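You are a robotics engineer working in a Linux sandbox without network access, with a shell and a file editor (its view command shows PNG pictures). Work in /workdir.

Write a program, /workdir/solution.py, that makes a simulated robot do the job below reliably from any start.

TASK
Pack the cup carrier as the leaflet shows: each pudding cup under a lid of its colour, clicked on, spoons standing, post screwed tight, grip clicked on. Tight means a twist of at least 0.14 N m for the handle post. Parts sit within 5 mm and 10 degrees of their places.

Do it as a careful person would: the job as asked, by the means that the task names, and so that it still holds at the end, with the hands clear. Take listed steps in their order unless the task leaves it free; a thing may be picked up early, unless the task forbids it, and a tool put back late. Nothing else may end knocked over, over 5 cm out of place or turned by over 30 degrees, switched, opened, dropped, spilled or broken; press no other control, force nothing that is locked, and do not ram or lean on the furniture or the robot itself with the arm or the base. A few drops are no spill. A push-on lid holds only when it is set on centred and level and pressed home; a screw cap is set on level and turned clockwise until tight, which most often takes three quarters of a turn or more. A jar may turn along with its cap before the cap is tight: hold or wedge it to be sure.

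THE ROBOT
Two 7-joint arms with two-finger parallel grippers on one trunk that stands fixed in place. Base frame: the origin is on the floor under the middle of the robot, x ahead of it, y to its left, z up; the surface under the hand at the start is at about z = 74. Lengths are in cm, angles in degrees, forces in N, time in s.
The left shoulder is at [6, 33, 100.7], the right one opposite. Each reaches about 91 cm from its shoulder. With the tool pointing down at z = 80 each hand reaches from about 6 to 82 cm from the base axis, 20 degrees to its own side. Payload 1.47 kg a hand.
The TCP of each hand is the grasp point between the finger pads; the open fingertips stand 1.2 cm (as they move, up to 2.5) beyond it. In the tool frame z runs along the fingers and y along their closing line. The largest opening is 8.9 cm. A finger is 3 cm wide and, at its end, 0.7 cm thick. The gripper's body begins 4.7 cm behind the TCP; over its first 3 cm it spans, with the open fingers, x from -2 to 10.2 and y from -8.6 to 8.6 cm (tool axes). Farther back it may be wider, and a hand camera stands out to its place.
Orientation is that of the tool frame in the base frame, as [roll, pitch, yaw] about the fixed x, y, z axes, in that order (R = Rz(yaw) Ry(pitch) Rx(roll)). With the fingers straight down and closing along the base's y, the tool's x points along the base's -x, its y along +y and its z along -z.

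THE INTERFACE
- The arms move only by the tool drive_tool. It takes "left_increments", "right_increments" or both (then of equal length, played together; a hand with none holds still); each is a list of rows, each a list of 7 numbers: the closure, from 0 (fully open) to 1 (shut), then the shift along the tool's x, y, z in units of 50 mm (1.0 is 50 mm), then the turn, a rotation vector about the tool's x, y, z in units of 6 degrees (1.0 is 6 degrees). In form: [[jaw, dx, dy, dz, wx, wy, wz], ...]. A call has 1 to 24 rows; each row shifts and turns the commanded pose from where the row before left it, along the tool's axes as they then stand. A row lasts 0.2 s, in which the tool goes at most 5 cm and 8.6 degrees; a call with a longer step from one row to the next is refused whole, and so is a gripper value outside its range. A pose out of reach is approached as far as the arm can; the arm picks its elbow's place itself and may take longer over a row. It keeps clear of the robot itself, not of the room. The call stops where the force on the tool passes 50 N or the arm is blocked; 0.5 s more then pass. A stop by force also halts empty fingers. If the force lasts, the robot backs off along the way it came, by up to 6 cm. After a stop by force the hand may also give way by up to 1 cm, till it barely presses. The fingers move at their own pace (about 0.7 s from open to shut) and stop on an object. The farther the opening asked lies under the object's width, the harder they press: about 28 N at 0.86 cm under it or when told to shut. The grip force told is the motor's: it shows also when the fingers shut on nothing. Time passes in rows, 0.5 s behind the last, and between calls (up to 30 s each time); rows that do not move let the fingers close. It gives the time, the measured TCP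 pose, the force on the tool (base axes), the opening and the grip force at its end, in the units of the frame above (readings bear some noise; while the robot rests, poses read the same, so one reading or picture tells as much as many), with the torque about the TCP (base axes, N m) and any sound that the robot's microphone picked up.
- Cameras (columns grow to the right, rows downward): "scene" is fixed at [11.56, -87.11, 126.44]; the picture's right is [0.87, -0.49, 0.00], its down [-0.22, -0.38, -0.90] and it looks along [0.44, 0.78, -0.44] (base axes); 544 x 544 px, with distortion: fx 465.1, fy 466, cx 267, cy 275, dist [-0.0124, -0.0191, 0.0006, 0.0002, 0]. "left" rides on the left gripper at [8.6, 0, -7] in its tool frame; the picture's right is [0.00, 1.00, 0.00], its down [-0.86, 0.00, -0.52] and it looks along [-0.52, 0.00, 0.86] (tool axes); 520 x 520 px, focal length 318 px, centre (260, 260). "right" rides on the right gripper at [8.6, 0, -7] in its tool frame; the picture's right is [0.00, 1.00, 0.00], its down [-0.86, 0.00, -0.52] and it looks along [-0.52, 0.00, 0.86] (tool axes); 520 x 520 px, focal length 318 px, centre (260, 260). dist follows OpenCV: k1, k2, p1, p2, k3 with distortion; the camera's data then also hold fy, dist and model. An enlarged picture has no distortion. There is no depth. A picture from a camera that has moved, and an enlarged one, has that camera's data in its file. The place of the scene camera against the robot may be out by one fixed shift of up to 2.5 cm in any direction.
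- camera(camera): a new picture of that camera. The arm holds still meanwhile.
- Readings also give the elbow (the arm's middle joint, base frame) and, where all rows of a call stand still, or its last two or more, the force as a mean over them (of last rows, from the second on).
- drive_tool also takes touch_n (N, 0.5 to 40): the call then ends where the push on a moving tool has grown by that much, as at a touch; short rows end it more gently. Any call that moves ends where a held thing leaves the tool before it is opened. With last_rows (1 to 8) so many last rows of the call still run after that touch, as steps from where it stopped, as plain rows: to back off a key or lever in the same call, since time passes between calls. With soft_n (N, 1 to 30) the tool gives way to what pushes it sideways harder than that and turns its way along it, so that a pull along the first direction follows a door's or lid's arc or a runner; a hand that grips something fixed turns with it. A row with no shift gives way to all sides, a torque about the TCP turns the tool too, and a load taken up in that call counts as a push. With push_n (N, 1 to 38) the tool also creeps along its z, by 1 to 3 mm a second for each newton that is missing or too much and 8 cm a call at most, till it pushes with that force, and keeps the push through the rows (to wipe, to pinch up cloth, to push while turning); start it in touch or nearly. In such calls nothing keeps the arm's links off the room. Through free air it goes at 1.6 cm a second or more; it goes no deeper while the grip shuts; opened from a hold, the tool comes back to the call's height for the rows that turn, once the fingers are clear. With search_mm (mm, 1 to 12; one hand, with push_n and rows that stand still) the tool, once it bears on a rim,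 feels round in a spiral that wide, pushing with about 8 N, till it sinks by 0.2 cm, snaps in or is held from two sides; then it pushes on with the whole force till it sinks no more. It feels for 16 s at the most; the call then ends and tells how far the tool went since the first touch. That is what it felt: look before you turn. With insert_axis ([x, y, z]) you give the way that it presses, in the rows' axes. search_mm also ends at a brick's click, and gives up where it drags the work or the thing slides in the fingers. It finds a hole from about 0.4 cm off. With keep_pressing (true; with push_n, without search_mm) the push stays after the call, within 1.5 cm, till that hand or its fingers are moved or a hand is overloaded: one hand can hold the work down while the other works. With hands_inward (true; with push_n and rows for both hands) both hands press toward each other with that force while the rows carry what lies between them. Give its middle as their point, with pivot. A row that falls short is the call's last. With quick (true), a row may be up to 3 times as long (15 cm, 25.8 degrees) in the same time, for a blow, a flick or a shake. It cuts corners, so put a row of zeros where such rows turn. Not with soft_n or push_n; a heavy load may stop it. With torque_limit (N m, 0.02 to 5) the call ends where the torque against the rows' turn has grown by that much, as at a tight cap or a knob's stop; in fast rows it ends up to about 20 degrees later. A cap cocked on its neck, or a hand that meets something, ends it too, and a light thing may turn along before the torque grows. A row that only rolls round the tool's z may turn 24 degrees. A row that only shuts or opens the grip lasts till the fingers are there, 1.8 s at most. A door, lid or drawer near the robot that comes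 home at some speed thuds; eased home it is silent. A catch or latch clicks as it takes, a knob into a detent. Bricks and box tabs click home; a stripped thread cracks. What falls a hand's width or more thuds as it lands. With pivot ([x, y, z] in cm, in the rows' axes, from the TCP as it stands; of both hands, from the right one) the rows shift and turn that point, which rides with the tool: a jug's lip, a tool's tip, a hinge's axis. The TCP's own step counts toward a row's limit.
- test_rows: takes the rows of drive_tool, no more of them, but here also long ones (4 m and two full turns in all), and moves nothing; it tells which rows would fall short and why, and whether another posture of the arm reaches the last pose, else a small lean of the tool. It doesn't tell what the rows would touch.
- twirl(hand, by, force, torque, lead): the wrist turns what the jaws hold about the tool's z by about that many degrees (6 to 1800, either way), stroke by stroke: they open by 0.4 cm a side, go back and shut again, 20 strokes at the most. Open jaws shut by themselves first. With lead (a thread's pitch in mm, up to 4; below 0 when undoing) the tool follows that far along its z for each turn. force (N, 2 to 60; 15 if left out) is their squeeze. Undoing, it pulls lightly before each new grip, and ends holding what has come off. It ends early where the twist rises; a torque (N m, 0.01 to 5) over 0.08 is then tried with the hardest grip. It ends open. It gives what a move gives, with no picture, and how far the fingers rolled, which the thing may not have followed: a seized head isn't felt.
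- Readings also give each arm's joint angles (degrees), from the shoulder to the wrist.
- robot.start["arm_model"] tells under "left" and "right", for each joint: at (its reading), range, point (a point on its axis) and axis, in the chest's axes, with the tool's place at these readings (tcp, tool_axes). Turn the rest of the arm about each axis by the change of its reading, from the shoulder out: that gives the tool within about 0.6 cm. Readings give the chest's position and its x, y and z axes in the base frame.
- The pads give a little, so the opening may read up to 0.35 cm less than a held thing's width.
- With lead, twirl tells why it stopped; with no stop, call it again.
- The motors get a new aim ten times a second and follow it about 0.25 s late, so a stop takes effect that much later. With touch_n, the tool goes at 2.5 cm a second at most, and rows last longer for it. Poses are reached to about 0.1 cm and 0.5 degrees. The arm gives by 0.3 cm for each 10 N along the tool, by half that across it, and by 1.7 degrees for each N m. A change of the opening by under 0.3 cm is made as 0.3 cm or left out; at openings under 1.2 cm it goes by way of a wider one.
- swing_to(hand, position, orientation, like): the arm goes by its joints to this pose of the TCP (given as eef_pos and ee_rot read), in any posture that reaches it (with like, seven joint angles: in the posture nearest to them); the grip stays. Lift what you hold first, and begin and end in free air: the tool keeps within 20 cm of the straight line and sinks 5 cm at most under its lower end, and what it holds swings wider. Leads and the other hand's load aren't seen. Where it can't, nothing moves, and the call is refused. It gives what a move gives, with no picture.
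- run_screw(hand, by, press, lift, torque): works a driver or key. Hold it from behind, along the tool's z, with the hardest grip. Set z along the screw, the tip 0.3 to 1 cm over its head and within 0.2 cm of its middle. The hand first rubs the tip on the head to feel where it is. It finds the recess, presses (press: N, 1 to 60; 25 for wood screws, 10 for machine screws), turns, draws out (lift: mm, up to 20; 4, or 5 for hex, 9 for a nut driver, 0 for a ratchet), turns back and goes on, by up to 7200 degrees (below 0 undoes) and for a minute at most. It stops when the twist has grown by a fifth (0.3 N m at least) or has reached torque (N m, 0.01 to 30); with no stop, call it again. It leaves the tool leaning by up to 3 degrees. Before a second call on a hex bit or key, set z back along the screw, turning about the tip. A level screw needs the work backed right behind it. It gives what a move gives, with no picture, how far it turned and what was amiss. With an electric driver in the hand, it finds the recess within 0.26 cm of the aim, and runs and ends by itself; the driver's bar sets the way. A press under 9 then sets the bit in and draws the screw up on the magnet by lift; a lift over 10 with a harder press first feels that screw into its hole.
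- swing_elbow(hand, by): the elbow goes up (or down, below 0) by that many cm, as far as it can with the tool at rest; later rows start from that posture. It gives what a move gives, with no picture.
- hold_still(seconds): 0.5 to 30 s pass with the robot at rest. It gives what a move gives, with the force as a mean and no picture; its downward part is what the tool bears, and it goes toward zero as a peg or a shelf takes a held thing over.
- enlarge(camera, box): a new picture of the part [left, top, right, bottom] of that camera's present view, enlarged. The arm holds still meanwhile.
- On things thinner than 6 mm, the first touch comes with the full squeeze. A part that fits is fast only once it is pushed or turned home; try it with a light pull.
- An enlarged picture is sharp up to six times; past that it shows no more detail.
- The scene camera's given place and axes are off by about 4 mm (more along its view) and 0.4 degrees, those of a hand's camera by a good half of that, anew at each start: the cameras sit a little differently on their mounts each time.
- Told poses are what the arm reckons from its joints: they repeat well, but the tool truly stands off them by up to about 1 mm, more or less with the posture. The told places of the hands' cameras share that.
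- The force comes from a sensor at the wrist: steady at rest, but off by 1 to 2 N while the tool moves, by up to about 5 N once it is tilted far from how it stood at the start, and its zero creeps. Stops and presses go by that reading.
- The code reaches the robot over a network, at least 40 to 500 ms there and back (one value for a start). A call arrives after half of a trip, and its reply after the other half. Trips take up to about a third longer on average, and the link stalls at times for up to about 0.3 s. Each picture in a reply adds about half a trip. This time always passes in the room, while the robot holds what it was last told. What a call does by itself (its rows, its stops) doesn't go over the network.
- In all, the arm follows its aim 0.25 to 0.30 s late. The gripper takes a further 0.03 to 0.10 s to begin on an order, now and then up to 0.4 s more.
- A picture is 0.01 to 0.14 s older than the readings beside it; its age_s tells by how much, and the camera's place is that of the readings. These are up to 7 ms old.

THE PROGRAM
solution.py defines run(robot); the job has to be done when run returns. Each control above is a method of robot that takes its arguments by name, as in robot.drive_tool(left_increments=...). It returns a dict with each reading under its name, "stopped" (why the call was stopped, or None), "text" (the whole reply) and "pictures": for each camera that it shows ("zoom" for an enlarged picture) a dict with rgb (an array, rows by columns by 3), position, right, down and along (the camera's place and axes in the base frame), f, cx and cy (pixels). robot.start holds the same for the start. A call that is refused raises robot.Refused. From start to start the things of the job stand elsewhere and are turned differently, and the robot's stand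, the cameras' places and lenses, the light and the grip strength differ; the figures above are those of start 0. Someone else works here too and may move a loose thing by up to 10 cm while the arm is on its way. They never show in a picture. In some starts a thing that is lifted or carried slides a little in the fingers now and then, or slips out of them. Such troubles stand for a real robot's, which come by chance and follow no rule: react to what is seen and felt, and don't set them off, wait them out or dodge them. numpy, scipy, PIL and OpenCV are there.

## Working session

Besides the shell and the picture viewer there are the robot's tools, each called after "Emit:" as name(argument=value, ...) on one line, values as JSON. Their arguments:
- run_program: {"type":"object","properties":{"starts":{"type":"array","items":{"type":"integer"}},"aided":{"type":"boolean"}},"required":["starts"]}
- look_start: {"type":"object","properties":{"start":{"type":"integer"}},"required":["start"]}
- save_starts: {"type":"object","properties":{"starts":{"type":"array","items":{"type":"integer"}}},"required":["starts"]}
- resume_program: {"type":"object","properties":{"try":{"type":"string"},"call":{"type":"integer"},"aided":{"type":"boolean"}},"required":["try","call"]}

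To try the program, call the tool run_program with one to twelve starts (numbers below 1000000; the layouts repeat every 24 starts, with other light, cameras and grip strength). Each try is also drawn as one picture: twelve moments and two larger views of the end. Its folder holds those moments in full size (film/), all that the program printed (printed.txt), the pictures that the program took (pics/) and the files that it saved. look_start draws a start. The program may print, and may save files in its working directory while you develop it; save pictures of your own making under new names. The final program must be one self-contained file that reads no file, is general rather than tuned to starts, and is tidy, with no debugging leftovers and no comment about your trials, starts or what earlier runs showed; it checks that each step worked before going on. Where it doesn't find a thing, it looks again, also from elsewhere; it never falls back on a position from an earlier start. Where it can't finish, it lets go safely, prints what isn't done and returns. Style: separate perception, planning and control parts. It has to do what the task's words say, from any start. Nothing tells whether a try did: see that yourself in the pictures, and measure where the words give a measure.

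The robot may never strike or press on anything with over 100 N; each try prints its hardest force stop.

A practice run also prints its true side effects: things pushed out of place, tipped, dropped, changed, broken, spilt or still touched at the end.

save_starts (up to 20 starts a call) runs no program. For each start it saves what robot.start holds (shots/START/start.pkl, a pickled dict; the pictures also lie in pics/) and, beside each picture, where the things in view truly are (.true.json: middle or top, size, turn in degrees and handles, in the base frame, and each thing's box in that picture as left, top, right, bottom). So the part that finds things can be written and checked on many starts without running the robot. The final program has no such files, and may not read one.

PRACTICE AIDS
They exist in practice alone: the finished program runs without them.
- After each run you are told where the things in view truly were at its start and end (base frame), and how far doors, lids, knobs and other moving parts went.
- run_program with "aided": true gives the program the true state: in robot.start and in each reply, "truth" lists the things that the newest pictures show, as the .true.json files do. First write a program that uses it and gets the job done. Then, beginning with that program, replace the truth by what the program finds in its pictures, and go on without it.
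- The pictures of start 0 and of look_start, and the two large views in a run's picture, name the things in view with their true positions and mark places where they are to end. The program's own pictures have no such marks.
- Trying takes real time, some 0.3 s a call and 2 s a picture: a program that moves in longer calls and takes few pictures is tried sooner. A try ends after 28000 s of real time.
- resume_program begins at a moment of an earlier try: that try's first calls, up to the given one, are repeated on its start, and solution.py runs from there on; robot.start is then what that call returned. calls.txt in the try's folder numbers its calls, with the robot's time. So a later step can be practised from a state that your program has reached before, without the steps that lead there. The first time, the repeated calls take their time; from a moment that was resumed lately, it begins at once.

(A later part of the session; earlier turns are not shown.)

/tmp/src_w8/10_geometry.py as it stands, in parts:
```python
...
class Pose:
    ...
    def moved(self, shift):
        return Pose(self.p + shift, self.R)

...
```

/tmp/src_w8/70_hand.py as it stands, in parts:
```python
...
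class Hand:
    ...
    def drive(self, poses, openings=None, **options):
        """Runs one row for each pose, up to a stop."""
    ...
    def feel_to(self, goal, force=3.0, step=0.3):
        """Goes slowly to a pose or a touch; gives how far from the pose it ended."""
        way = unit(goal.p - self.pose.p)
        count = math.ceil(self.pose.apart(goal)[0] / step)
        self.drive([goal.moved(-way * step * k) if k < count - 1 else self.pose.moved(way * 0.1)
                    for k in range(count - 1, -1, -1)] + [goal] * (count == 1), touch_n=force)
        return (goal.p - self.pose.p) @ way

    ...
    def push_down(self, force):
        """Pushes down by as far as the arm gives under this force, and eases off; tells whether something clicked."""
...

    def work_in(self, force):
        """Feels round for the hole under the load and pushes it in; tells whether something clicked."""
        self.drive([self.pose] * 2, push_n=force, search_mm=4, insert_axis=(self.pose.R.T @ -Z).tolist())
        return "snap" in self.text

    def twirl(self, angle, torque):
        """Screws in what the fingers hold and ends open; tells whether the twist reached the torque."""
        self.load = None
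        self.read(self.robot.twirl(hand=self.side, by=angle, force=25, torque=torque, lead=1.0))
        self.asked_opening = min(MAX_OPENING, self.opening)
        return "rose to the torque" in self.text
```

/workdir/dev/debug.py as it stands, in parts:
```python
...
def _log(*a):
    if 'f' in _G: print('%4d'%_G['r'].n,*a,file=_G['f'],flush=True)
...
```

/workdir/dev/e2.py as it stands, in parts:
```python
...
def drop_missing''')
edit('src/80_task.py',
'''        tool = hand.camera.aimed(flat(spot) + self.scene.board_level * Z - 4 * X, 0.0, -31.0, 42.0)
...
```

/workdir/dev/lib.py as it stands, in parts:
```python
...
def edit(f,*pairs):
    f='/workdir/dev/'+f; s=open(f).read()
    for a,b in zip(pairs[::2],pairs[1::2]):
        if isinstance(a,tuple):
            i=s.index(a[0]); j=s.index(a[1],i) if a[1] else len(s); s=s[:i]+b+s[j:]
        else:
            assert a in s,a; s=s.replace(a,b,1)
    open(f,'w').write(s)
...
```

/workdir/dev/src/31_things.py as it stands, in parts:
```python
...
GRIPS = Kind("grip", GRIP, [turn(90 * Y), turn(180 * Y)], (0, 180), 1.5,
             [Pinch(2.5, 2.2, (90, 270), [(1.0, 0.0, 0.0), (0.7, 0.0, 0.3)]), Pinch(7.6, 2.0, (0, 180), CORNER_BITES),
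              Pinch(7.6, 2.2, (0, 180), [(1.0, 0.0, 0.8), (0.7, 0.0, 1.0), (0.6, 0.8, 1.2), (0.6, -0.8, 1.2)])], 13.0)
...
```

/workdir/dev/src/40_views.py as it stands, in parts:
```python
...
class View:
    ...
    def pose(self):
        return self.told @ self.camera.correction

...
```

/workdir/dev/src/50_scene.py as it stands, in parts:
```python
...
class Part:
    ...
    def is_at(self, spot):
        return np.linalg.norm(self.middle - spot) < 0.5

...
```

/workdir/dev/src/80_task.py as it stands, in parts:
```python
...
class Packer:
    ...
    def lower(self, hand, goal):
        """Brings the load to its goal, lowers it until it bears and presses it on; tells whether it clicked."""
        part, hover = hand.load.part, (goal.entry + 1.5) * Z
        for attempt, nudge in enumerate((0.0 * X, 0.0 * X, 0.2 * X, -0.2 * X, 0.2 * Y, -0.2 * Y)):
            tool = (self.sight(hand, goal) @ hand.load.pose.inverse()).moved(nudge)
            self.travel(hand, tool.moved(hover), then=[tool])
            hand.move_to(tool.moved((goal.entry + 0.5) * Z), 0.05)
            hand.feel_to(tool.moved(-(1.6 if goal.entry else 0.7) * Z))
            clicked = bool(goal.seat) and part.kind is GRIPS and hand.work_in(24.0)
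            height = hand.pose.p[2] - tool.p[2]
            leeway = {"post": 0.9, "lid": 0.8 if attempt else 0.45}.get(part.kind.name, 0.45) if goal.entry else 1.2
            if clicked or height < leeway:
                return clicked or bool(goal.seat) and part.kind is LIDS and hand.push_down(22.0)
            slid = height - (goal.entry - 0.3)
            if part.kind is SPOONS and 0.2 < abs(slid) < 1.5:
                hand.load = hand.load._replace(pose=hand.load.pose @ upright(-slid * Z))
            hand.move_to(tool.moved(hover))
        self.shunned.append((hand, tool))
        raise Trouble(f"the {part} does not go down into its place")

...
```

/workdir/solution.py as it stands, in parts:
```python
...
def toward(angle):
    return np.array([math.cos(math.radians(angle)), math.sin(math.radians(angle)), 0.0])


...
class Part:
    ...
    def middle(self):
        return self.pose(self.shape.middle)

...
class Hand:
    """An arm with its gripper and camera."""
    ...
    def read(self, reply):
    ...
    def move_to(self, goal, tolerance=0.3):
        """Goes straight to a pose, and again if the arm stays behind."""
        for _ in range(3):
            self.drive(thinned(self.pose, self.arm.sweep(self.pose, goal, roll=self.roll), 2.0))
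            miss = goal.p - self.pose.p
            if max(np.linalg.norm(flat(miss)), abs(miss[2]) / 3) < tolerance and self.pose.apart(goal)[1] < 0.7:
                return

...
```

```bash
cd /workdir/dev; python3 - <<'P'
from lib import edit
edit('src/80_task.py',
"clicked = bool(goal.seat) and part.kind is GRIPS and hand.work_in(24.0)","clicked = bool(goal.seat) and part.kind is GRIPS and hand.push_on(tool, 24.0)")
edit('src/70_hand.py',
('    def work_in(self, force):','    def twirl('),
'''    def push_on(self, seated, force):
        """Pushes the load onto a peg, feeling round if it stays on its tip; tells whether something clicked."""
        self.feel_to(seated.moved(-1.6 * Z), 7.0)
        if "snap" in self.text:
            return True
        if self.pose.p[2] - seated.p[2] < 0.6:
            return self.push_down(force - 8.0)
        self.drive([self.pose] * 2, push_n=force, search_mm=4, insert_axis=(self.pose.R.T @ -Z).tolist())
        return "snap" in self.text

''')
P
cat stress.py; cat build.sh
```

```text
# ---- stress harness: lets go of loads on purpose
_rng=np.random.default_rng(); _DROP=dict(cup=0.04,lid=0.17,spoon=0.25,post=0.5,grip=0.5); _left=dict(cup=1,lid=2,spoon=2,post=1,grip=1)
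_follow=Hand.follow
def _f(s,legs,opening):
    k=s.load and s.load.part.kind.name
    if k and len(legs)==3 and s.pose.apart(legs[-1][-1])[0]>10 and _left[k] and _rng.random()<_DROP[k]:
        _left[k]-=1; n=int(_rng.integers(0,len(legs[1])+1)); part=[l for l in (legs[0],legs[1][:n]) if l]
        _follow(s,part,opening); _log('DROP',s.load.part,(s.pose@s.load.pose).p.round(1))
        s.drive([s.pose],[min(MAX_OPENING,s.load.grasp.width+0.6)]) if False else None
        p,w,s.load=s.load.part,s.load.grasp.width,None; s.set_opening(min(MAX_OPENING,w+0.8)); s.drive([s.pose]*3)
        raise Trouble(f'the {p} was dropped on purpose')
    return _follow(s,legs,opening)
Hand.follow=_f
_nm=Packer.next_move; _none=[0]
def _n(s):
    try: m=_nm(s); _none[0]=0; return m
    except Trouble as t:
        if 'no way is seen' in str(t):
            _none[0]+=1
            if _none[0]>=2:
                _none[0]=0; seat=s.scene.undone()[0]; _log('PRINT ABANDON',seat)
                s.scene.seats=[x for x in s.scene.seats if x is not seat and x.base is not seat]
                for p in s.scene.parts: p.is_hemmed_in=False
        raise
Packer.next_move=_n
#!/bin/bash
# build.sh [final]
cd /workdir; python3 - "$1" <<'P'
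import glob,sys
s='\n\n\n'.join(open(f).read().strip('\n') for f in sorted(glob.glob('dev/src/*.py')))+'\n'
if sys.argv[1]!='final': s+=open('dev/debug.py').read()
open('solution.py','w').write(s); compile(s,'solution.py','exec')
P
```

```bash
cd /workdir/dev; cat > fault.py <<'P'

# ---- fault harness: grip and tracking faults
_rng=np.random.default_rng(); _mode=int(_rng.choice([0,1,1,2,2])); _blind={}; _once=[1]
_push=Hand.push_on
def _p(s,seated,force):
    _log('FAULT mode',_mode,'height %.2f'%(s.pose.p[2]-seated.p[2]))
    if _mode==1 and _once[0]:
        _once[0]=0; s.feel_to(seated.moved(-1.6*Z),5.0); return False
    if _mode==2 and _once[0]:
        _once[0]=0; off=0.28*toward(_rng.uniform(0,360)); s.move_to(seated.moved(2.2*Z+off),0.05); seated=seated.moved(off); s.feel_to(seated.moved(-1.6*Z))
    r=_push(s,seated,force); _log('FAULT push_on',r,'height %.2f'%(s.pose.p[2]-seated.p[2]),'lateral',(s.pose.p-seated.p)[:2].round(2)); return r
Hand.push_on=_p
_trk=track; _kind=str(_rng.choice(['cup','lid','spoon'])); _nth=[int(_rng.integers(0,10))]
def track(scene,part,views,held=None):
    if part.kind is GRIPS and part.seat and _mode==1: _log('FAULT grip unseen'); return False
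    if part.kind.name==_kind:
        _nth[0]-=1
        if _nth[0]==-1: _blind['at']=part.middle
        if 'at' in _blind and part.is_at(_blind['at']): _log('FAULT blind',part,part.middle.round(1)); return False
    return _trk(scene,part,views,held)
P
./build.sh; cat fault.py >> ../solution.py; python3 -c "compile(open('/workdir/solution.py').read(),'s','exec')"
```

```text
(no output)
```

Emit:
run_program(starts=[201,109,96,99,116,117,119,122], aided=true)

```text
start 201: the program ran to its end; ended at 1122 s after 643 calls; force stops 0; side effects: none; picture: runs/031_start201/film.png
truly, at the start (base frame, cm): yellow pudding cup middle [49.6, 19.3, 78.1], turned -17.0 degrees; teal sundae spoon middle [75.0, 29.0, 81.1], turned -90.0 degrees; pink pudding cup middle [63.5, 10.5, 78.1], turned -90.0 degrees; teal sundae spoon middle [75.0, 24.7, 81.1], turned -90.0 degrees; brown pudding cup middle [51.3, 30.5, 78.1], turned 37.0 degrees; teal sundae spoon middle [75.0, 20.4, 81.1], turned -90.0 degrees; brown pudding cup middle [53.3, 11.2, 78.1], turned 150.0 degrees; teal sundae spoon middle [75.0, 16.1, 81.1], turned -90.0 degrees; yellow pudding cup middle [60.8, 28.8, 78.1], turned 170.0 degrees; teal sundae spoon middle [75.0, 11.8, 81.1], turned -90.0 degrees; pink pudding cup middle [50.9, -1.3, 78.1], turned -140.0 degrees; teal sundae spoon middle [75.0, 7.5, 81.1], turned -90.0 degrees; yellow cup lid middle [53.1, -25.4, 76.4], turned -178.0 degrees; pink cup lid middle [54.0, -35.2, 76.4], turned -90.0 degrees; brown cup lid middle [63.5, -43.9, 76.4], turned -90.0 degrees; brown cup lid middle [52.0, -46.6, 76.4], turned -91.0 degrees
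truly, at the end (base frame, cm): yellow pudding cup middle [61.5, -0.1, 78.9], turned -91.0 degrees; teal sundae spoon middle [66.0, -20.2, 81.9], turned -90.0 degrees; pink pudding cup middle [70.6, -16.0, 78.9], turned -90.0 degrees; teal sundae spoon middle [66.0, 4.2, 81.9], turned -90.0 degrees; brown pudding cup middle [70.6, -0.1, 78.9], turned -89.0 degrees; teal sundae spoon middle [58.8, -4.0, 81.9], turned -90.0 degrees; brown pudding cup middle [61.6, -16.0, 78.9], turned -89.0 degrees; teal sundae spoon middle [73.3, -4.0, 81.9], turned -90.0 degrees; yellow pudding cup middle [70.6, -8.0, 78.9], turned -93.0 degrees; teal sundae spoon middle [58.7, -12.0, 81.9], turned -90.0 degrees; pink pudding cup middle [61.5, -8.0, 78.9], turned -92.0 degrees; teal sundae spoon middle [73.4, -12.0, 81.9], turned -90.0 degrees; yellow cup lid middle [70.6, -8.0, 81.6], turned -177.0 degrees; pink cup lid middle [70.6, -16.0, 81.6], turned -90.0 degrees; brown cup lid middle [70.6, -0.1, 81.6], turned 1.0 degrees; brown cup lid middle [61.6, -16.0, 81.6], turned -89.0 degrees
The carrier is packed.

start 109: the program ran to its end; ended at 1355 s after 765 calls; force stops 0; side effects: none; picture: runs/031_start109/film.png
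truly, at the start (base frame, cm): yellow pudding cup middle [80.7, 21.2, 76.2], turned -93.0 degrees; teal sundae spoon middle [70.0, 19.0, 81.1], turned -90.0 degrees; pink pudding cup middle [55.0, 25.9, 76.2], turned 1.0 degrees; teal sundae spoon middle [70.0, 14.7, 81.1], turned -90.0 degrees; brown pudding cup middle [46.4, 11.9, 78.1], turned -129.0 degrees; teal sundae spoon middle [70.0, 10.4, 81.1], turned -90.0 degrees; brown pudding cup middle [55.4, 9.6, 78.1], turned 107.0 degrees; teal sundae spoon middle [70.0, 6.1, 81.1], turned -90.0 degrees; yellow pudding cup middle [44.9, -11.5, 78.1], turned 28.0 degrees; teal sundae spoon middle [70.0, 1.8, 81.1], turned -90.0 degrees; pink pudding cup middle [65.4, 21.6, 78.1], turned 169.0 degrees; teal sundae spoon middle [70.0, -2.5, 81.1], turned -90.0 degrees; yellow cup lid middle [46.3, -21.2, 76.4], turned -108.0 degrees; pink cup lid middle [77.1, -45.9, 76.2], turned 179.0 degrees; brown cup lid middle [60.6, -54.6, 76.4], turned 105.0 degrees; brown cup lid middle [45.1, -51.9, 76.4], turned -96.0 degrees
truly, at the end (base frame, cm): yellow pudding cup middle [65.5, -18.0, 78.9], turned -90.0 degrees; teal sundae spoon middle [61.0, -5.8, 81.9], turned -90.0 degrees; pink pudding cup middle [65.3, -25.9, 78.9], turned -90.0 degrees; teal sundae spoon middle [53.6, -13.9, 81.9], turned -90.0 degrees; brown pudding cup middle [65.5, -10.0, 78.9], turned -91.0 degrees; teal sundae spoon middle [68.2, -14.3, 82.0], turned -90.0 degrees; brown pudding cup middle [56.4, -26.0, 78.9], turned -87.0 degrees; teal sundae spoon middle [53.5, -22.0, 81.9], turned -91.0 degrees; yellow pudding cup middle [56.4, -10.0, 78.9], turned -88.0 degrees; teal sundae spoon middle [60.9, -30.1, 81.9], turned -90.0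 degrees; pink pudding cup middle [56.4, -18.0, 78.9], turned -91.0 degrees; teal sundae spoon middle [68.2, -22.0, 81.9], turned -90.0 degrees; yellow cup lid middle [56.4, -10.0, 81.6], turned -108.0 degrees; pink cup lid middle [56.4, -18.0, 81.6], turned -122.0 degrees; brown cup lid middle [65.5, -10.0, 81.6], turned 120.0 degrees; brown cup lid middle [56.4, -26.0, 81.6], turned -98.0 degrees
The carrier is packed.

start 96: the program ran to its end; ended at 1011 s after 639 calls; force stops 0; side effects: none; picture: runs/031_start96/film.png
truly, at the start (base frame, cm): yellow pudding cup middle [49.9, 9.4, 78.1], turned -87.0 degrees; teal sundae spoon middle [70.0, 29.0, 81.1], turned -90.0 degrees; pink pudding cup middle [60.7, 13.2, 78.1], turned -120.0 degrees; teal sundae spoon middle [70.0, 24.7, 81.1], turned -90.0 degrees; brown pudding cup middle [44.0, 18.1, 78.1], turned -85.0 degrees; teal sundae spoon middle [70.0, 20.4, 81.1], turned -90.0 degrees; brown pudding cup middle [74.9, 30.6, 78.1], turned 15.0 degrees; teal sundae spoon middle [70.0, 16.1, 81.1], turned -90.0 degrees; yellow pudding cup middle [58.9, 24.3, 78.1], turned 56.0 degrees; teal sundae spoon middle [70.0, 11.8, 81.1], turned -90.0 degrees; pink pudding cup middle [45.0, -4.3, 78.1], turned 88.0 degrees; teal sundae spoon middle [70.0, 7.5, 81.1], turned -90.0 degrees; yellow cup lid middle [58.5, -26.5, 76.4], turned -90.0 degrees; pink cup lid middle [44.4, -35.7, 76.4], turned -67.0 degrees; brown cup lid middle [76.3, -42.4, 76.4], turned 27.0 degrees; brown cup lid middle [56.6, -48.6, 76.1], turned -178.0 degrees
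truly, at the end (base frame, cm): yellow pudding cup middle [56.4, -0.1, 78.9], turned -87.0 degrees; teal sundae spoon middle [61.0, 4.2, 81.9], turned -90.0 degrees; pink pudding cup middle [65.5, -16.1, 78.9], turned -92.0 degrees; teal sundae spoon middle [53.7, -4.0, 81.9], turned -90.0 degrees; brown pudding cup middle [65.6, -0.1, 78.9], turned -91.0 degrees; teal sundae spoon middle [68.5, -4.3, 82.0], turned -90.0 degrees; brown pudding cup middle [56.4, -16.1, 78.9], turned -84.0 degrees; teal sundae spoon middle [53.7, -12.0, 81.9], turned -90.0 degrees; yellow pudding cup middle [65.6, -8.1, 78.9], turned -90.0 degrees; teal sundae spoon middle [61.0, -20.3, 81.9], turned -90.0 degrees; pink pudding cup middle [56.5, -8.1, 78.9], turned -89.0 degrees; teal sundae spoon middle [68.3, -12.1, 81.9], turned -90.0 degrees; yellow cup lid middle [65.6, -8.1, 81.6], turned -89.0 degrees; pink cup lid middle [65.5, -16.1, 81.6], turned -68.0 degrees; brown cup lid middle [65.6, -0.1, 81.6], turned 72.0 degrees; brown cup lid middle [56.4, -16.1, 81.6], turned -43.0 degrees
The carrier is packed.

start 99: the program ran to its end; ended at 1466 s after 982 calls; force stops 0; side effects: none; picture: runs/031_start99/film.png
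truly, at the start (base frame, cm): yellow pudding cup middle [54.0, 19.0, 78.1], turned -90.0 degrees; teal sundae spoon middle [75.0, 29.0, 81.1], turned -90.0 degrees; pink pudding cup middle [62.0, 10.3, 78.1], turned -114.0 degrees; teal sundae spoon middle [75.0, 24.7, 81.1], turned -90.0 degrees; brown pudding cup middle [51.9, 36.6, 76.2], turned 12.0 degrees; teal sundae spoon middle [75.0, 20.4, 81.1], turned -90.0 degrees; brown pudding cup middle [85.2, 21.7, 76.2], turned -91.0 degrees; teal sundae spoon middle [75.0, 16.1, 81.1], turned -90.0 degrees; yellow pudding cup middle [65.1, 23.0, 78.1], turned -145.0 degrees; teal sundae spoon middle [75.0, 11.8, 81.1], turned -90.0 degrees; pink pudding cup middle [52.5, 5.3, 78.1], turned -119.0 degrees; teal sundae spoon middle [75.0, 7.5, 81.1], turned -90.0 degrees; yellow cup lid middle [49.3, -3.7, 76.4], turned -92.0 degrees; pink cup lid middle [65.2, -45.6, 76.4], turned 154.0 degrees; brown cup lid middle [53.0, -43.9, 76.4], turned 125.0 degrees; brown cup lid middle [82.2, -44.6, 76.1], turned -24.0 degrees
truly, at the end (base frame, cm): yellow pudding cup middle [61.5, 0.0, 78.9], turned -89.0 degrees; teal sundae spoon middle [66.0, -20.2, 81.9], turned -90.0 degrees; pink pudding cup middle [61.5, -8.1, 78.9], turned -91.0 degrees; teal sundae spoon middle [58.6, -4.0, 81.9], turned -90.0 degrees; brown pudding cup middle [61.5, -15.9, 78.9], turned -93.0 degrees; teal sundae spoon middle [66.0, 4.2, 81.9], turned -90.0 degrees; brown pudding cup middle [70.5, -0.1, 78.9], turned -89.0 degrees; teal sundae spoon middle [73.2, -4.1, 81.9], turned -92.0 degrees; yellow pudding cup middle [70.5, -8.1, 78.9], turned -86.0 degrees; teal sundae spoon middle [58.6, -12.0, 81.9], turned -90.0 degrees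; pink pudding cup middle [70.5, -16.0, 78.9], turned -89.0 degrees; teal sundae spoon middle [73.2, -12.0, 81.9], turned -90.0 degrees; yellow cup lid middle [61.5, 0.0, 81.6], turned -91.0 degrees; pink cup lid middle [61.5, -8.1, 81.6], turned -161.0 degrees; brown cup lid middle [61.5, -15.9, 81.6], turned 139.0 degrees; brown cup lid middle [70.5, -0.1, 81.6], turned -112.0 degrees
The carrier is packed.

start 116: the program ran to its end; ended at 1152 s after 702 calls; force stops 0; side effects: none; picture: runs/031_start116/film.png
truly, at the start (base frame, cm): yellow pudding cup middle [61.2, 33.1, 78.1], turned -75.0 degrees; teal sundae spoon middle [70.0, 34.0, 81.1], turned -90.0 degrees; pink pudding cup middle [47.3, 25.2, 78.1], turned -119.0 degrees; teal sundae spoon middle [70.0, 29.7, 81.1], turned -90.0 degrees; brown pudding cup middle [43.8, 8.2, 78.1], turned 137.0 degrees; teal sundae spoon middle [70.0, 25.4, 81.1], turned -90.0 degrees; brown pudding cup middle [63.3, 20.1, 78.1], turned -66.0 degrees; teal sundae spoon middle [70.0, 21.1, 81.1], turned -90.0 degrees; yellow pudding cup middle [45.5, 16.5, 78.1], turned -62.0 degrees; teal sundae spoon middle [70.0, 16.8, 81.1], turned -90.0 degrees; pink pudding cup middle [45.0, -1.7, 78.1], turned -57.0 degrees; teal sundae spoon middle [70.0, 12.5, 81.1], turned -90.0 degrees; yellow cup lid middle [74.7, -42.5, 76.2], turned 174.0 degrees; pink cup lid middle [54.5, -26.8, 76.4], turned -4.0 degrees; brown cup lid middle [42.8, -26.8, 76.1], turned -113.0 degrees; brown cup lid middle [43.3, -40.8, 76.0], turned -99.0 degrees
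truly, at the end (base frame, cm): yellow pudding cup middle [56.4, 5.0, 78.9], turned -93.0 degrees; teal sundae spoon middle [60.9, 9.3, 81.9], turned -90.0 degrees; pink pudding cup middle [65.6, -10.8, 78.9], turned -91.0 degrees; teal sundae spoon middle [53.6, 1.0, 81.9], turned -90.0 degrees; brown pudding cup middle [65.5, 5.2, 78.9], turned -89.0 degrees; teal sundae spoon middle [68.3, 1.1, 81.9], turned -90.0 degrees; brown pudding cup middle [56.5, -11.0, 78.9], turned -91.0 degrees; teal sundae spoon middle [53.7, -6.9, 81.9], turned -89.0 degrees; yellow pudding cup middle [65.6, -2.9, 78.9], turned -95.0 degrees; teal sundae spoon middle [61.1, -15.1, 81.9], turned -89.0 degrees; pink pudding cup middle [56.4, -3.0, 78.9], turned -89.0 degrees; teal sundae spoon middle [68.3, -6.9, 81.9], turned -90.0 degrees; yellow cup lid middle [56.4, 5.0, 81.6], turned -96.0 degrees; pink cup lid middle [56.4, -3.0, 81.6], turned -4.0 degrees; brown cup lid middle [65.5, 5.2, 81.6], turned -70.0 degrees; brown cup lid middle [56.5, -11.0, 81.6], turned -65.0 degrees
The carrier is packed.

start 117: the program ran to its end; ended at 1150 s after 673 calls; force stops 0; side effects: none; picture: runs/031_start117/film.png
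truly, at the start (base frame, cm): yellow pudding cup middle [56.0, 28.1, 78.1], turned -173.0 degrees; teal sundae spoon middle [70.0, 34.0, 81.1], turned -90.0 degrees; pink pudding cup middle [75.6, 23.6, 78.1], turned 108.0 degrees; teal sundae spoon middle [70.0, 29.7, 81.1], turned -90.0 degrees; brown pudding cup middle [55.2, 35.2, 78.1], turned 99.0 degrees; teal sundae spoon middle [70.0, 25.4, 81.1], turned -90.0 degrees; brown pudding cup middle [56.9, 19.2, 78.1], turned -23.0 degrees; teal sundae spoon middle [70.0, 21.1, 81.1], turned -90.0 degrees; yellow pudding cup middle [47.5, 3.2, 78.1], turned -72.0 degrees; teal sundae spoon middle [70.0, 16.8, 81.1], turned -90.0 degrees; pink pudding cup middle [46.7, 14.1, 78.1], turned -143.0 degrees; teal sundae spoon middle [70.0, 12.5, 81.1], turned -90.0 degrees; yellow cup lid middle [47.7, -5.1, 76.4], turned 84.0 degrees; pink cup lid middle [54.4, -31.3, 76.4], turned 156.0 degrees; brown cup lid middle [74.4, -29.2, 76.4], turned 100.0 degrees; brown cup lid middle [67.2, -43.7, 76.1], turned 74.0 degrees
truly, at the end (base frame, cm): yellow pudding cup middle [65.6, -3.0, 78.9], turned -94.0 degrees; teal sundae spoon middle [61.0, 9.3, 81.9], turned -89.0 degrees; pink pudding cup middle [65.5, -11.0, 78.9], turned -92.0 degrees; teal sundae spoon middle [53.7, 1.1, 81.9], turned -90.0 degrees; brown pudding cup middle [56.6, -11.0, 78.9], turned -91.0 degrees; teal sundae spoon middle [68.3, 1.1, 81.9], turned -90.0 degrees; brown pudding cup middle [65.6, 5.1, 78.9], turned -93.0 degrees; teal sundae spoon middle [54.0, -7.1, 82.0], turned -90.0 degrees; yellow pudding cup middle [56.6, 5.1, 78.9], turned -89.0 degrees; teal sundae spoon middle [61.0, -15.2, 81.9], turned -89.0 degrees; pink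 pudding cup middle [56.6, -3.0, 78.9], turned -92.0 degrees; teal sundae spoon middle [68.3, -6.9, 81.9], turned -90.0 degrees; yellow cup lid middle [56.6, 5.1, 81.6], turned 84.0 degrees; pink cup lid middle [65.5, -11.0, 81.6], turned 156.0 degrees; brown cup lid middle [56.6, -11.0, 81.6], turned 100.0 degrees; brown cup lid middle [65.6, 5.1, 81.6], turned -149.0 degrees
The carrier is packed.

start 119: the program ran to its end; ended at 1100 s after 671 calls; force stops 0; side effects: none; picture: runs/031_start119/film.png
truly, at the start (base frame, cm): yellow pudding cup middle [53.2, 18.9, 78.1], turned 171.0 degrees; teal sundae spoon middle [70.0, 34.0, 81.1], turned -90.0 degrees; pink pudding cup middle [80.3, 36.0, 76.3], turned 84.0 degrees; teal sundae spoon middle [70.0, 29.7, 81.1], turned -90.0 degrees; brown pudding cup middle [47.0, 2.0, 78.1], turned 124.0 degrees; teal sundae spoon middle [70.0, 25.4, 81.1], turned -90.0 degrees; brown pudding cup middle [63.8, 21.9, 78.1], turned 14.0 degrees; teal sundae spoon middle [70.0, 21.1, 81.1], turned -90.0 degrees; yellow pudding cup middle [55.0, 41.4, 76.2], turned 178.0 degrees; teal sundae spoon middle [70.0, 16.8, 81.1], turned -90.0 degrees; pink pudding cup middle [64.0, 31.5, 78.1], turned 49.0 degrees; teal sundae spoon middle [70.0, 12.5, 81.1], turned -90.0 degrees; yellow cup lid middle [58.5, -21.5, 76.4], turned -90.0 degrees; pink cup lid middle [44.6, -33.5, 76.4], turned 0.0 degrees; brown cup lid middle [45.6, -23.1, 76.4], turned -2.0 degrees; brown cup lid middle [48.1, -41.6, 76.4], turned 47.0 degrees
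truly, at the end (base frame, cm): yellow pudding cup middle [56.5, 4.9, 78.9], turned -91.0 degrees; teal sundae spoon middle [61.0, 9.3, 81.9], turned -90.0 degrees; pink pudding cup middle [65.6, -11.0, 78.9], turned -87.0 degrees; teal sundae spoon middle [53.7, 1.0, 81.9], turned -90.0 degrees; brown pudding cup middle [56.4, -10.9, 78.9], turned -88.0 degrees; teal sundae spoon middle [68.3, 1.0, 81.9], turned -90.0 degrees; brown pudding cup middle [65.5, 5.0, 78.9], turned -90.0 degrees; teal sundae spoon middle [53.7, -7.0, 81.9], turned -90.0 degrees; yellow pudding cup middle [65.6, -2.9, 78.9], turned -87.0 degrees; teal sundae spoon middle [61.1, -15.2, 81.9], turned -90.0 degrees; pink pudding cup middle [56.6, -3.1, 78.9], turned -91.0 degrees; teal sundae spoon middle [68.4, -7.3, 82.0], turned -90.0 degrees; yellow cup lid middle [65.6, -2.9, 81.6], turned -89.0 degrees; pink cup lid middle [65.6, -11.0, 81.6], turned 0.0 degrees; brown cup lid middle [65.5, 5.0, 81.6], turned -2.0 degrees; brown cup lid middle [56.4, -10.9, 81.6], turned 47.0 degrees
The carrier is packed.

start 122: the program ran to its end; ended at 1027 s after 679 calls; force stops 0; side effects: none; picture: runs/031_start122/film.png
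truly, at the start (base frame, cm): yellow pudding cup middle [46.6, 36.8, 78.1], turned -78.0 degrees; teal sundae spoon middle [70.0, 39.0, 81.1], turned -90.0 degrees; pink pudding cup middle [61.0, 25.9, 78.1], turned 93.0 degrees; teal sundae spoon middle [70.0, 34.7, 81.1], turned -90.0 degrees; brown pudding cup middle [75.0, 39.2, 78.1], turned 4.0 degrees; teal sundae spoon middle [70.0, 30.4, 81.1], turned -90.0 degrees; brown pudding cup middle [46.2, 12.3, 78.1], turned 70.0 degrees; teal sundae spoon middle [70.0, 26.1, 81.1], turned -90.0 degrees; yellow pudding cup middle [61.8, 40.9, 78.1], turned 26.0 degrees; teal sundae spoon middle [70.0, 21.8, 81.1], turned -90.0 degrees; pink pudding cup middle [49.9, 26.2, 78.1], turned 77.0 degrees; teal sundae spoon middle [70.0, 17.5, 81.1], turned -90.0 degrees; yellow cup lid middle [62.3, -16.6, 76.4], turned -91.0 degrees; pink cup lid middle [44.3, -21.1, 76.4], turned 139.0 degrees; brown cup lid middle [58.0, -38.7, 76.1], turned -155.0 degrees; brown cup lid middle [70.5, -28.1, 76.4], turned -165.0 degrees
truly, at the end (base frame, cm): yellow pudding cup middle [56.4, 10.0, 78.9], turned -92.0 degrees; teal sundae spoon middle [61.0, 14.2, 81.9], turned -90.0 degrees; pink pudding cup middle [56.5, 2.0, 78.9], turned -91.0 degrees; teal sundae spoon middle [53.7, 6.1, 81.9], turned -89.0 degrees; brown pudding cup middle [56.5, -6.0, 78.9], turned -90.0 degrees; teal sundae spoon middle [68.3, 6.1, 81.9], turned -89.0 degrees; brown pudding cup middle [65.6, 10.1, 78.9], turned -94.0 degrees; teal sundae spoon middle [53.6, -1.9, 81.9], turned -90.0 degrees; yellow pudding cup middle [65.5, 2.0, 78.9], turned -92.0 degrees; teal sundae spoon middle [61.0, -10.1, 81.9], turned -90.0 degrees; pink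 pudding cup middle [65.5, -5.9, 78.9], turned -87.0 degrees; teal sundae spoon middle [68.3, -1.9, 81.9], turned -90.0 degrees; yellow cup lid middle [65.5, 2.0, 81.6], turned 30.0 degrees; pink cup lid middle [56.5, 2.0, 81.6], turned -176.0 degrees; brown cup lid middle [65.6, 10.1, 81.6], turned -25.0 degrees; brown cup lid middle [56.5, -6.0, 81.6], turned -165.0 degrees
The carrier is packed.
```

```bash
cd /workdir; for d in runs/031_start*; do echo "== $d blind x$(grep -c 'FAULT blind' $d/log.txt)"; grep -E "PRINT (L|S|W)|CRASH|FAULT (mode|push|grip)" $d/log.txt | cut -c1-110; tac $d/log.txt | awk '{print} /FAULT mode/{exit}' | tac | grep -E "heard|press_home|carrier \[" | cut -c1-70 | tr -s ' ' | tr '\n' ';'; echo; done
```

```text
== runs/031_start109 blind x2
 353 PRINT Looking again: the brown lid is not where it was.
 739 FAULT mode 1 height 1.16
 750 FAULT mode 1 height 1.33
 752 FAULT push_on True height -0.08 lateral [ 0.02 -0.21]
 752 ! heard: snap | stopped in row 2 (right hand): it sank and be; 763 carrier [ 60.91 -18.04 75.46] y-0.3 s0.64 n280;
== runs/031_start116 blind x3
 541 PRINT Looking again: the spoon did not stay where it was put.
 682 FAULT mode 0 height 0.18
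 684 FAULT push_on False height 0.19 lateral [0.02 0.02]
 691 ! heard: snap; 693 press_home True; 700 carrier [61.01 -2.78 75.55] y0.2 s0.81 n290;
== runs/031_start117 blind x3
 414 PRINT Looking again: the spoon did not stay where it was put.
 633 FAULT mode 1 height 1.17
 644 FAULT mode 1 height 1.10
 646 FAULT push_on False height 0.11 lateral [ 0.02 -0.1 ]
 649 FAULT grip unseen
 649 PRINT Looking again: the grip did not stay where it was put.
 657 carrier [61.04 -2.95 75.56] y0.0 s0.75 n262; 661 ! heard: snap; 664 press_home True; 671 carrier [61.04 -2.94 75.53] y0.1 s0.73 n277;
== runs/031_start119 blind x2
 485 PRINT Looking again: the spoon is not where it was.
 654 FAULT mode 2 height 1.14
 660 FAULT push_on True height -0.18 lateral [-0.23  0.04]
 660 ! heard: snap | stopped in row 2 (right hand): it sank and be; 669 carrier [61.07 -2.83 75.52] y0.1 s0.71 n291;
== runs/031_start122 blind x3
 123 PRINT Looking again: the brown cup is not where it was.
 654 FAULT mode 1 height 1.16
 665 FAULT mode 1 height 1.12
 667 FAULT push_on True height -0.11 lateral [ 0.01 -0.19]
 667 ! heard: snap | stopped in row 2 (right hand): it sank and be; 677 carrier [61.07 2.05 75.55] y0.0 s0.76 n289;
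== runs/031_start201 blind x2
 448 PRINT Looking again: the spoon is not where it was.
 615 FAULT mode 1 height 0.20
 619 FAULT grip unseen
 619 PRINT Looking again: the grip did not stay where it was put.
 627 carrier [66.1 -8.05 75.53] y0.0 s0.74 n272; 631 ! heard: snap; 634 press_home True; 641 carrier [66.1 -8.05 75.53] y-0.1 s0.72 n272;
== runs/031_start96 blind x2
 298 PRINT Looking again: the pink lid is not where it was.
 627 FAULT mode 0 height 1.12
 629 FAULT push_on True height -0.07 lateral [-0.02  0.16]
 629 ! heard: snap | stopped in row 2 (right hand): it sank and be; 637 carrier [61.03 -8.17 75.54] y-0.2 s0.75 n267;
== runs/031_start99 blind x2
 231 PRINT Looking again: the brown cup slipped from the fingers.
 342 PRINT Looking again: the spoon did not stay where it was put.
 672 PRINT Looking again: the brown lid is not where it was.
 965 FAULT mode 2 height 1.24
 971 FAULT push_on True height -0.19 lateral [0.05 0.5 ]
 971 ! heard: snap | stopped in row 2 (right hand): it sank and be; 980 carrier [65.97 -7.96 75.59] y-0.3 s0.70 n279;
```

```bash
cd /workdir/dev; python3 - < chk.py | grep -v "unused local"; ./build.sh final; cd ..; wc -l solution.py; grep -cE "open\(|pickle|truth|_log|debug|FAULT|TODO" solution.py; cp solution.py dev/solution_032.py
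```

```text
undefined []
unused ['run']
long [] lines 2594
2594 solution.py
0
```

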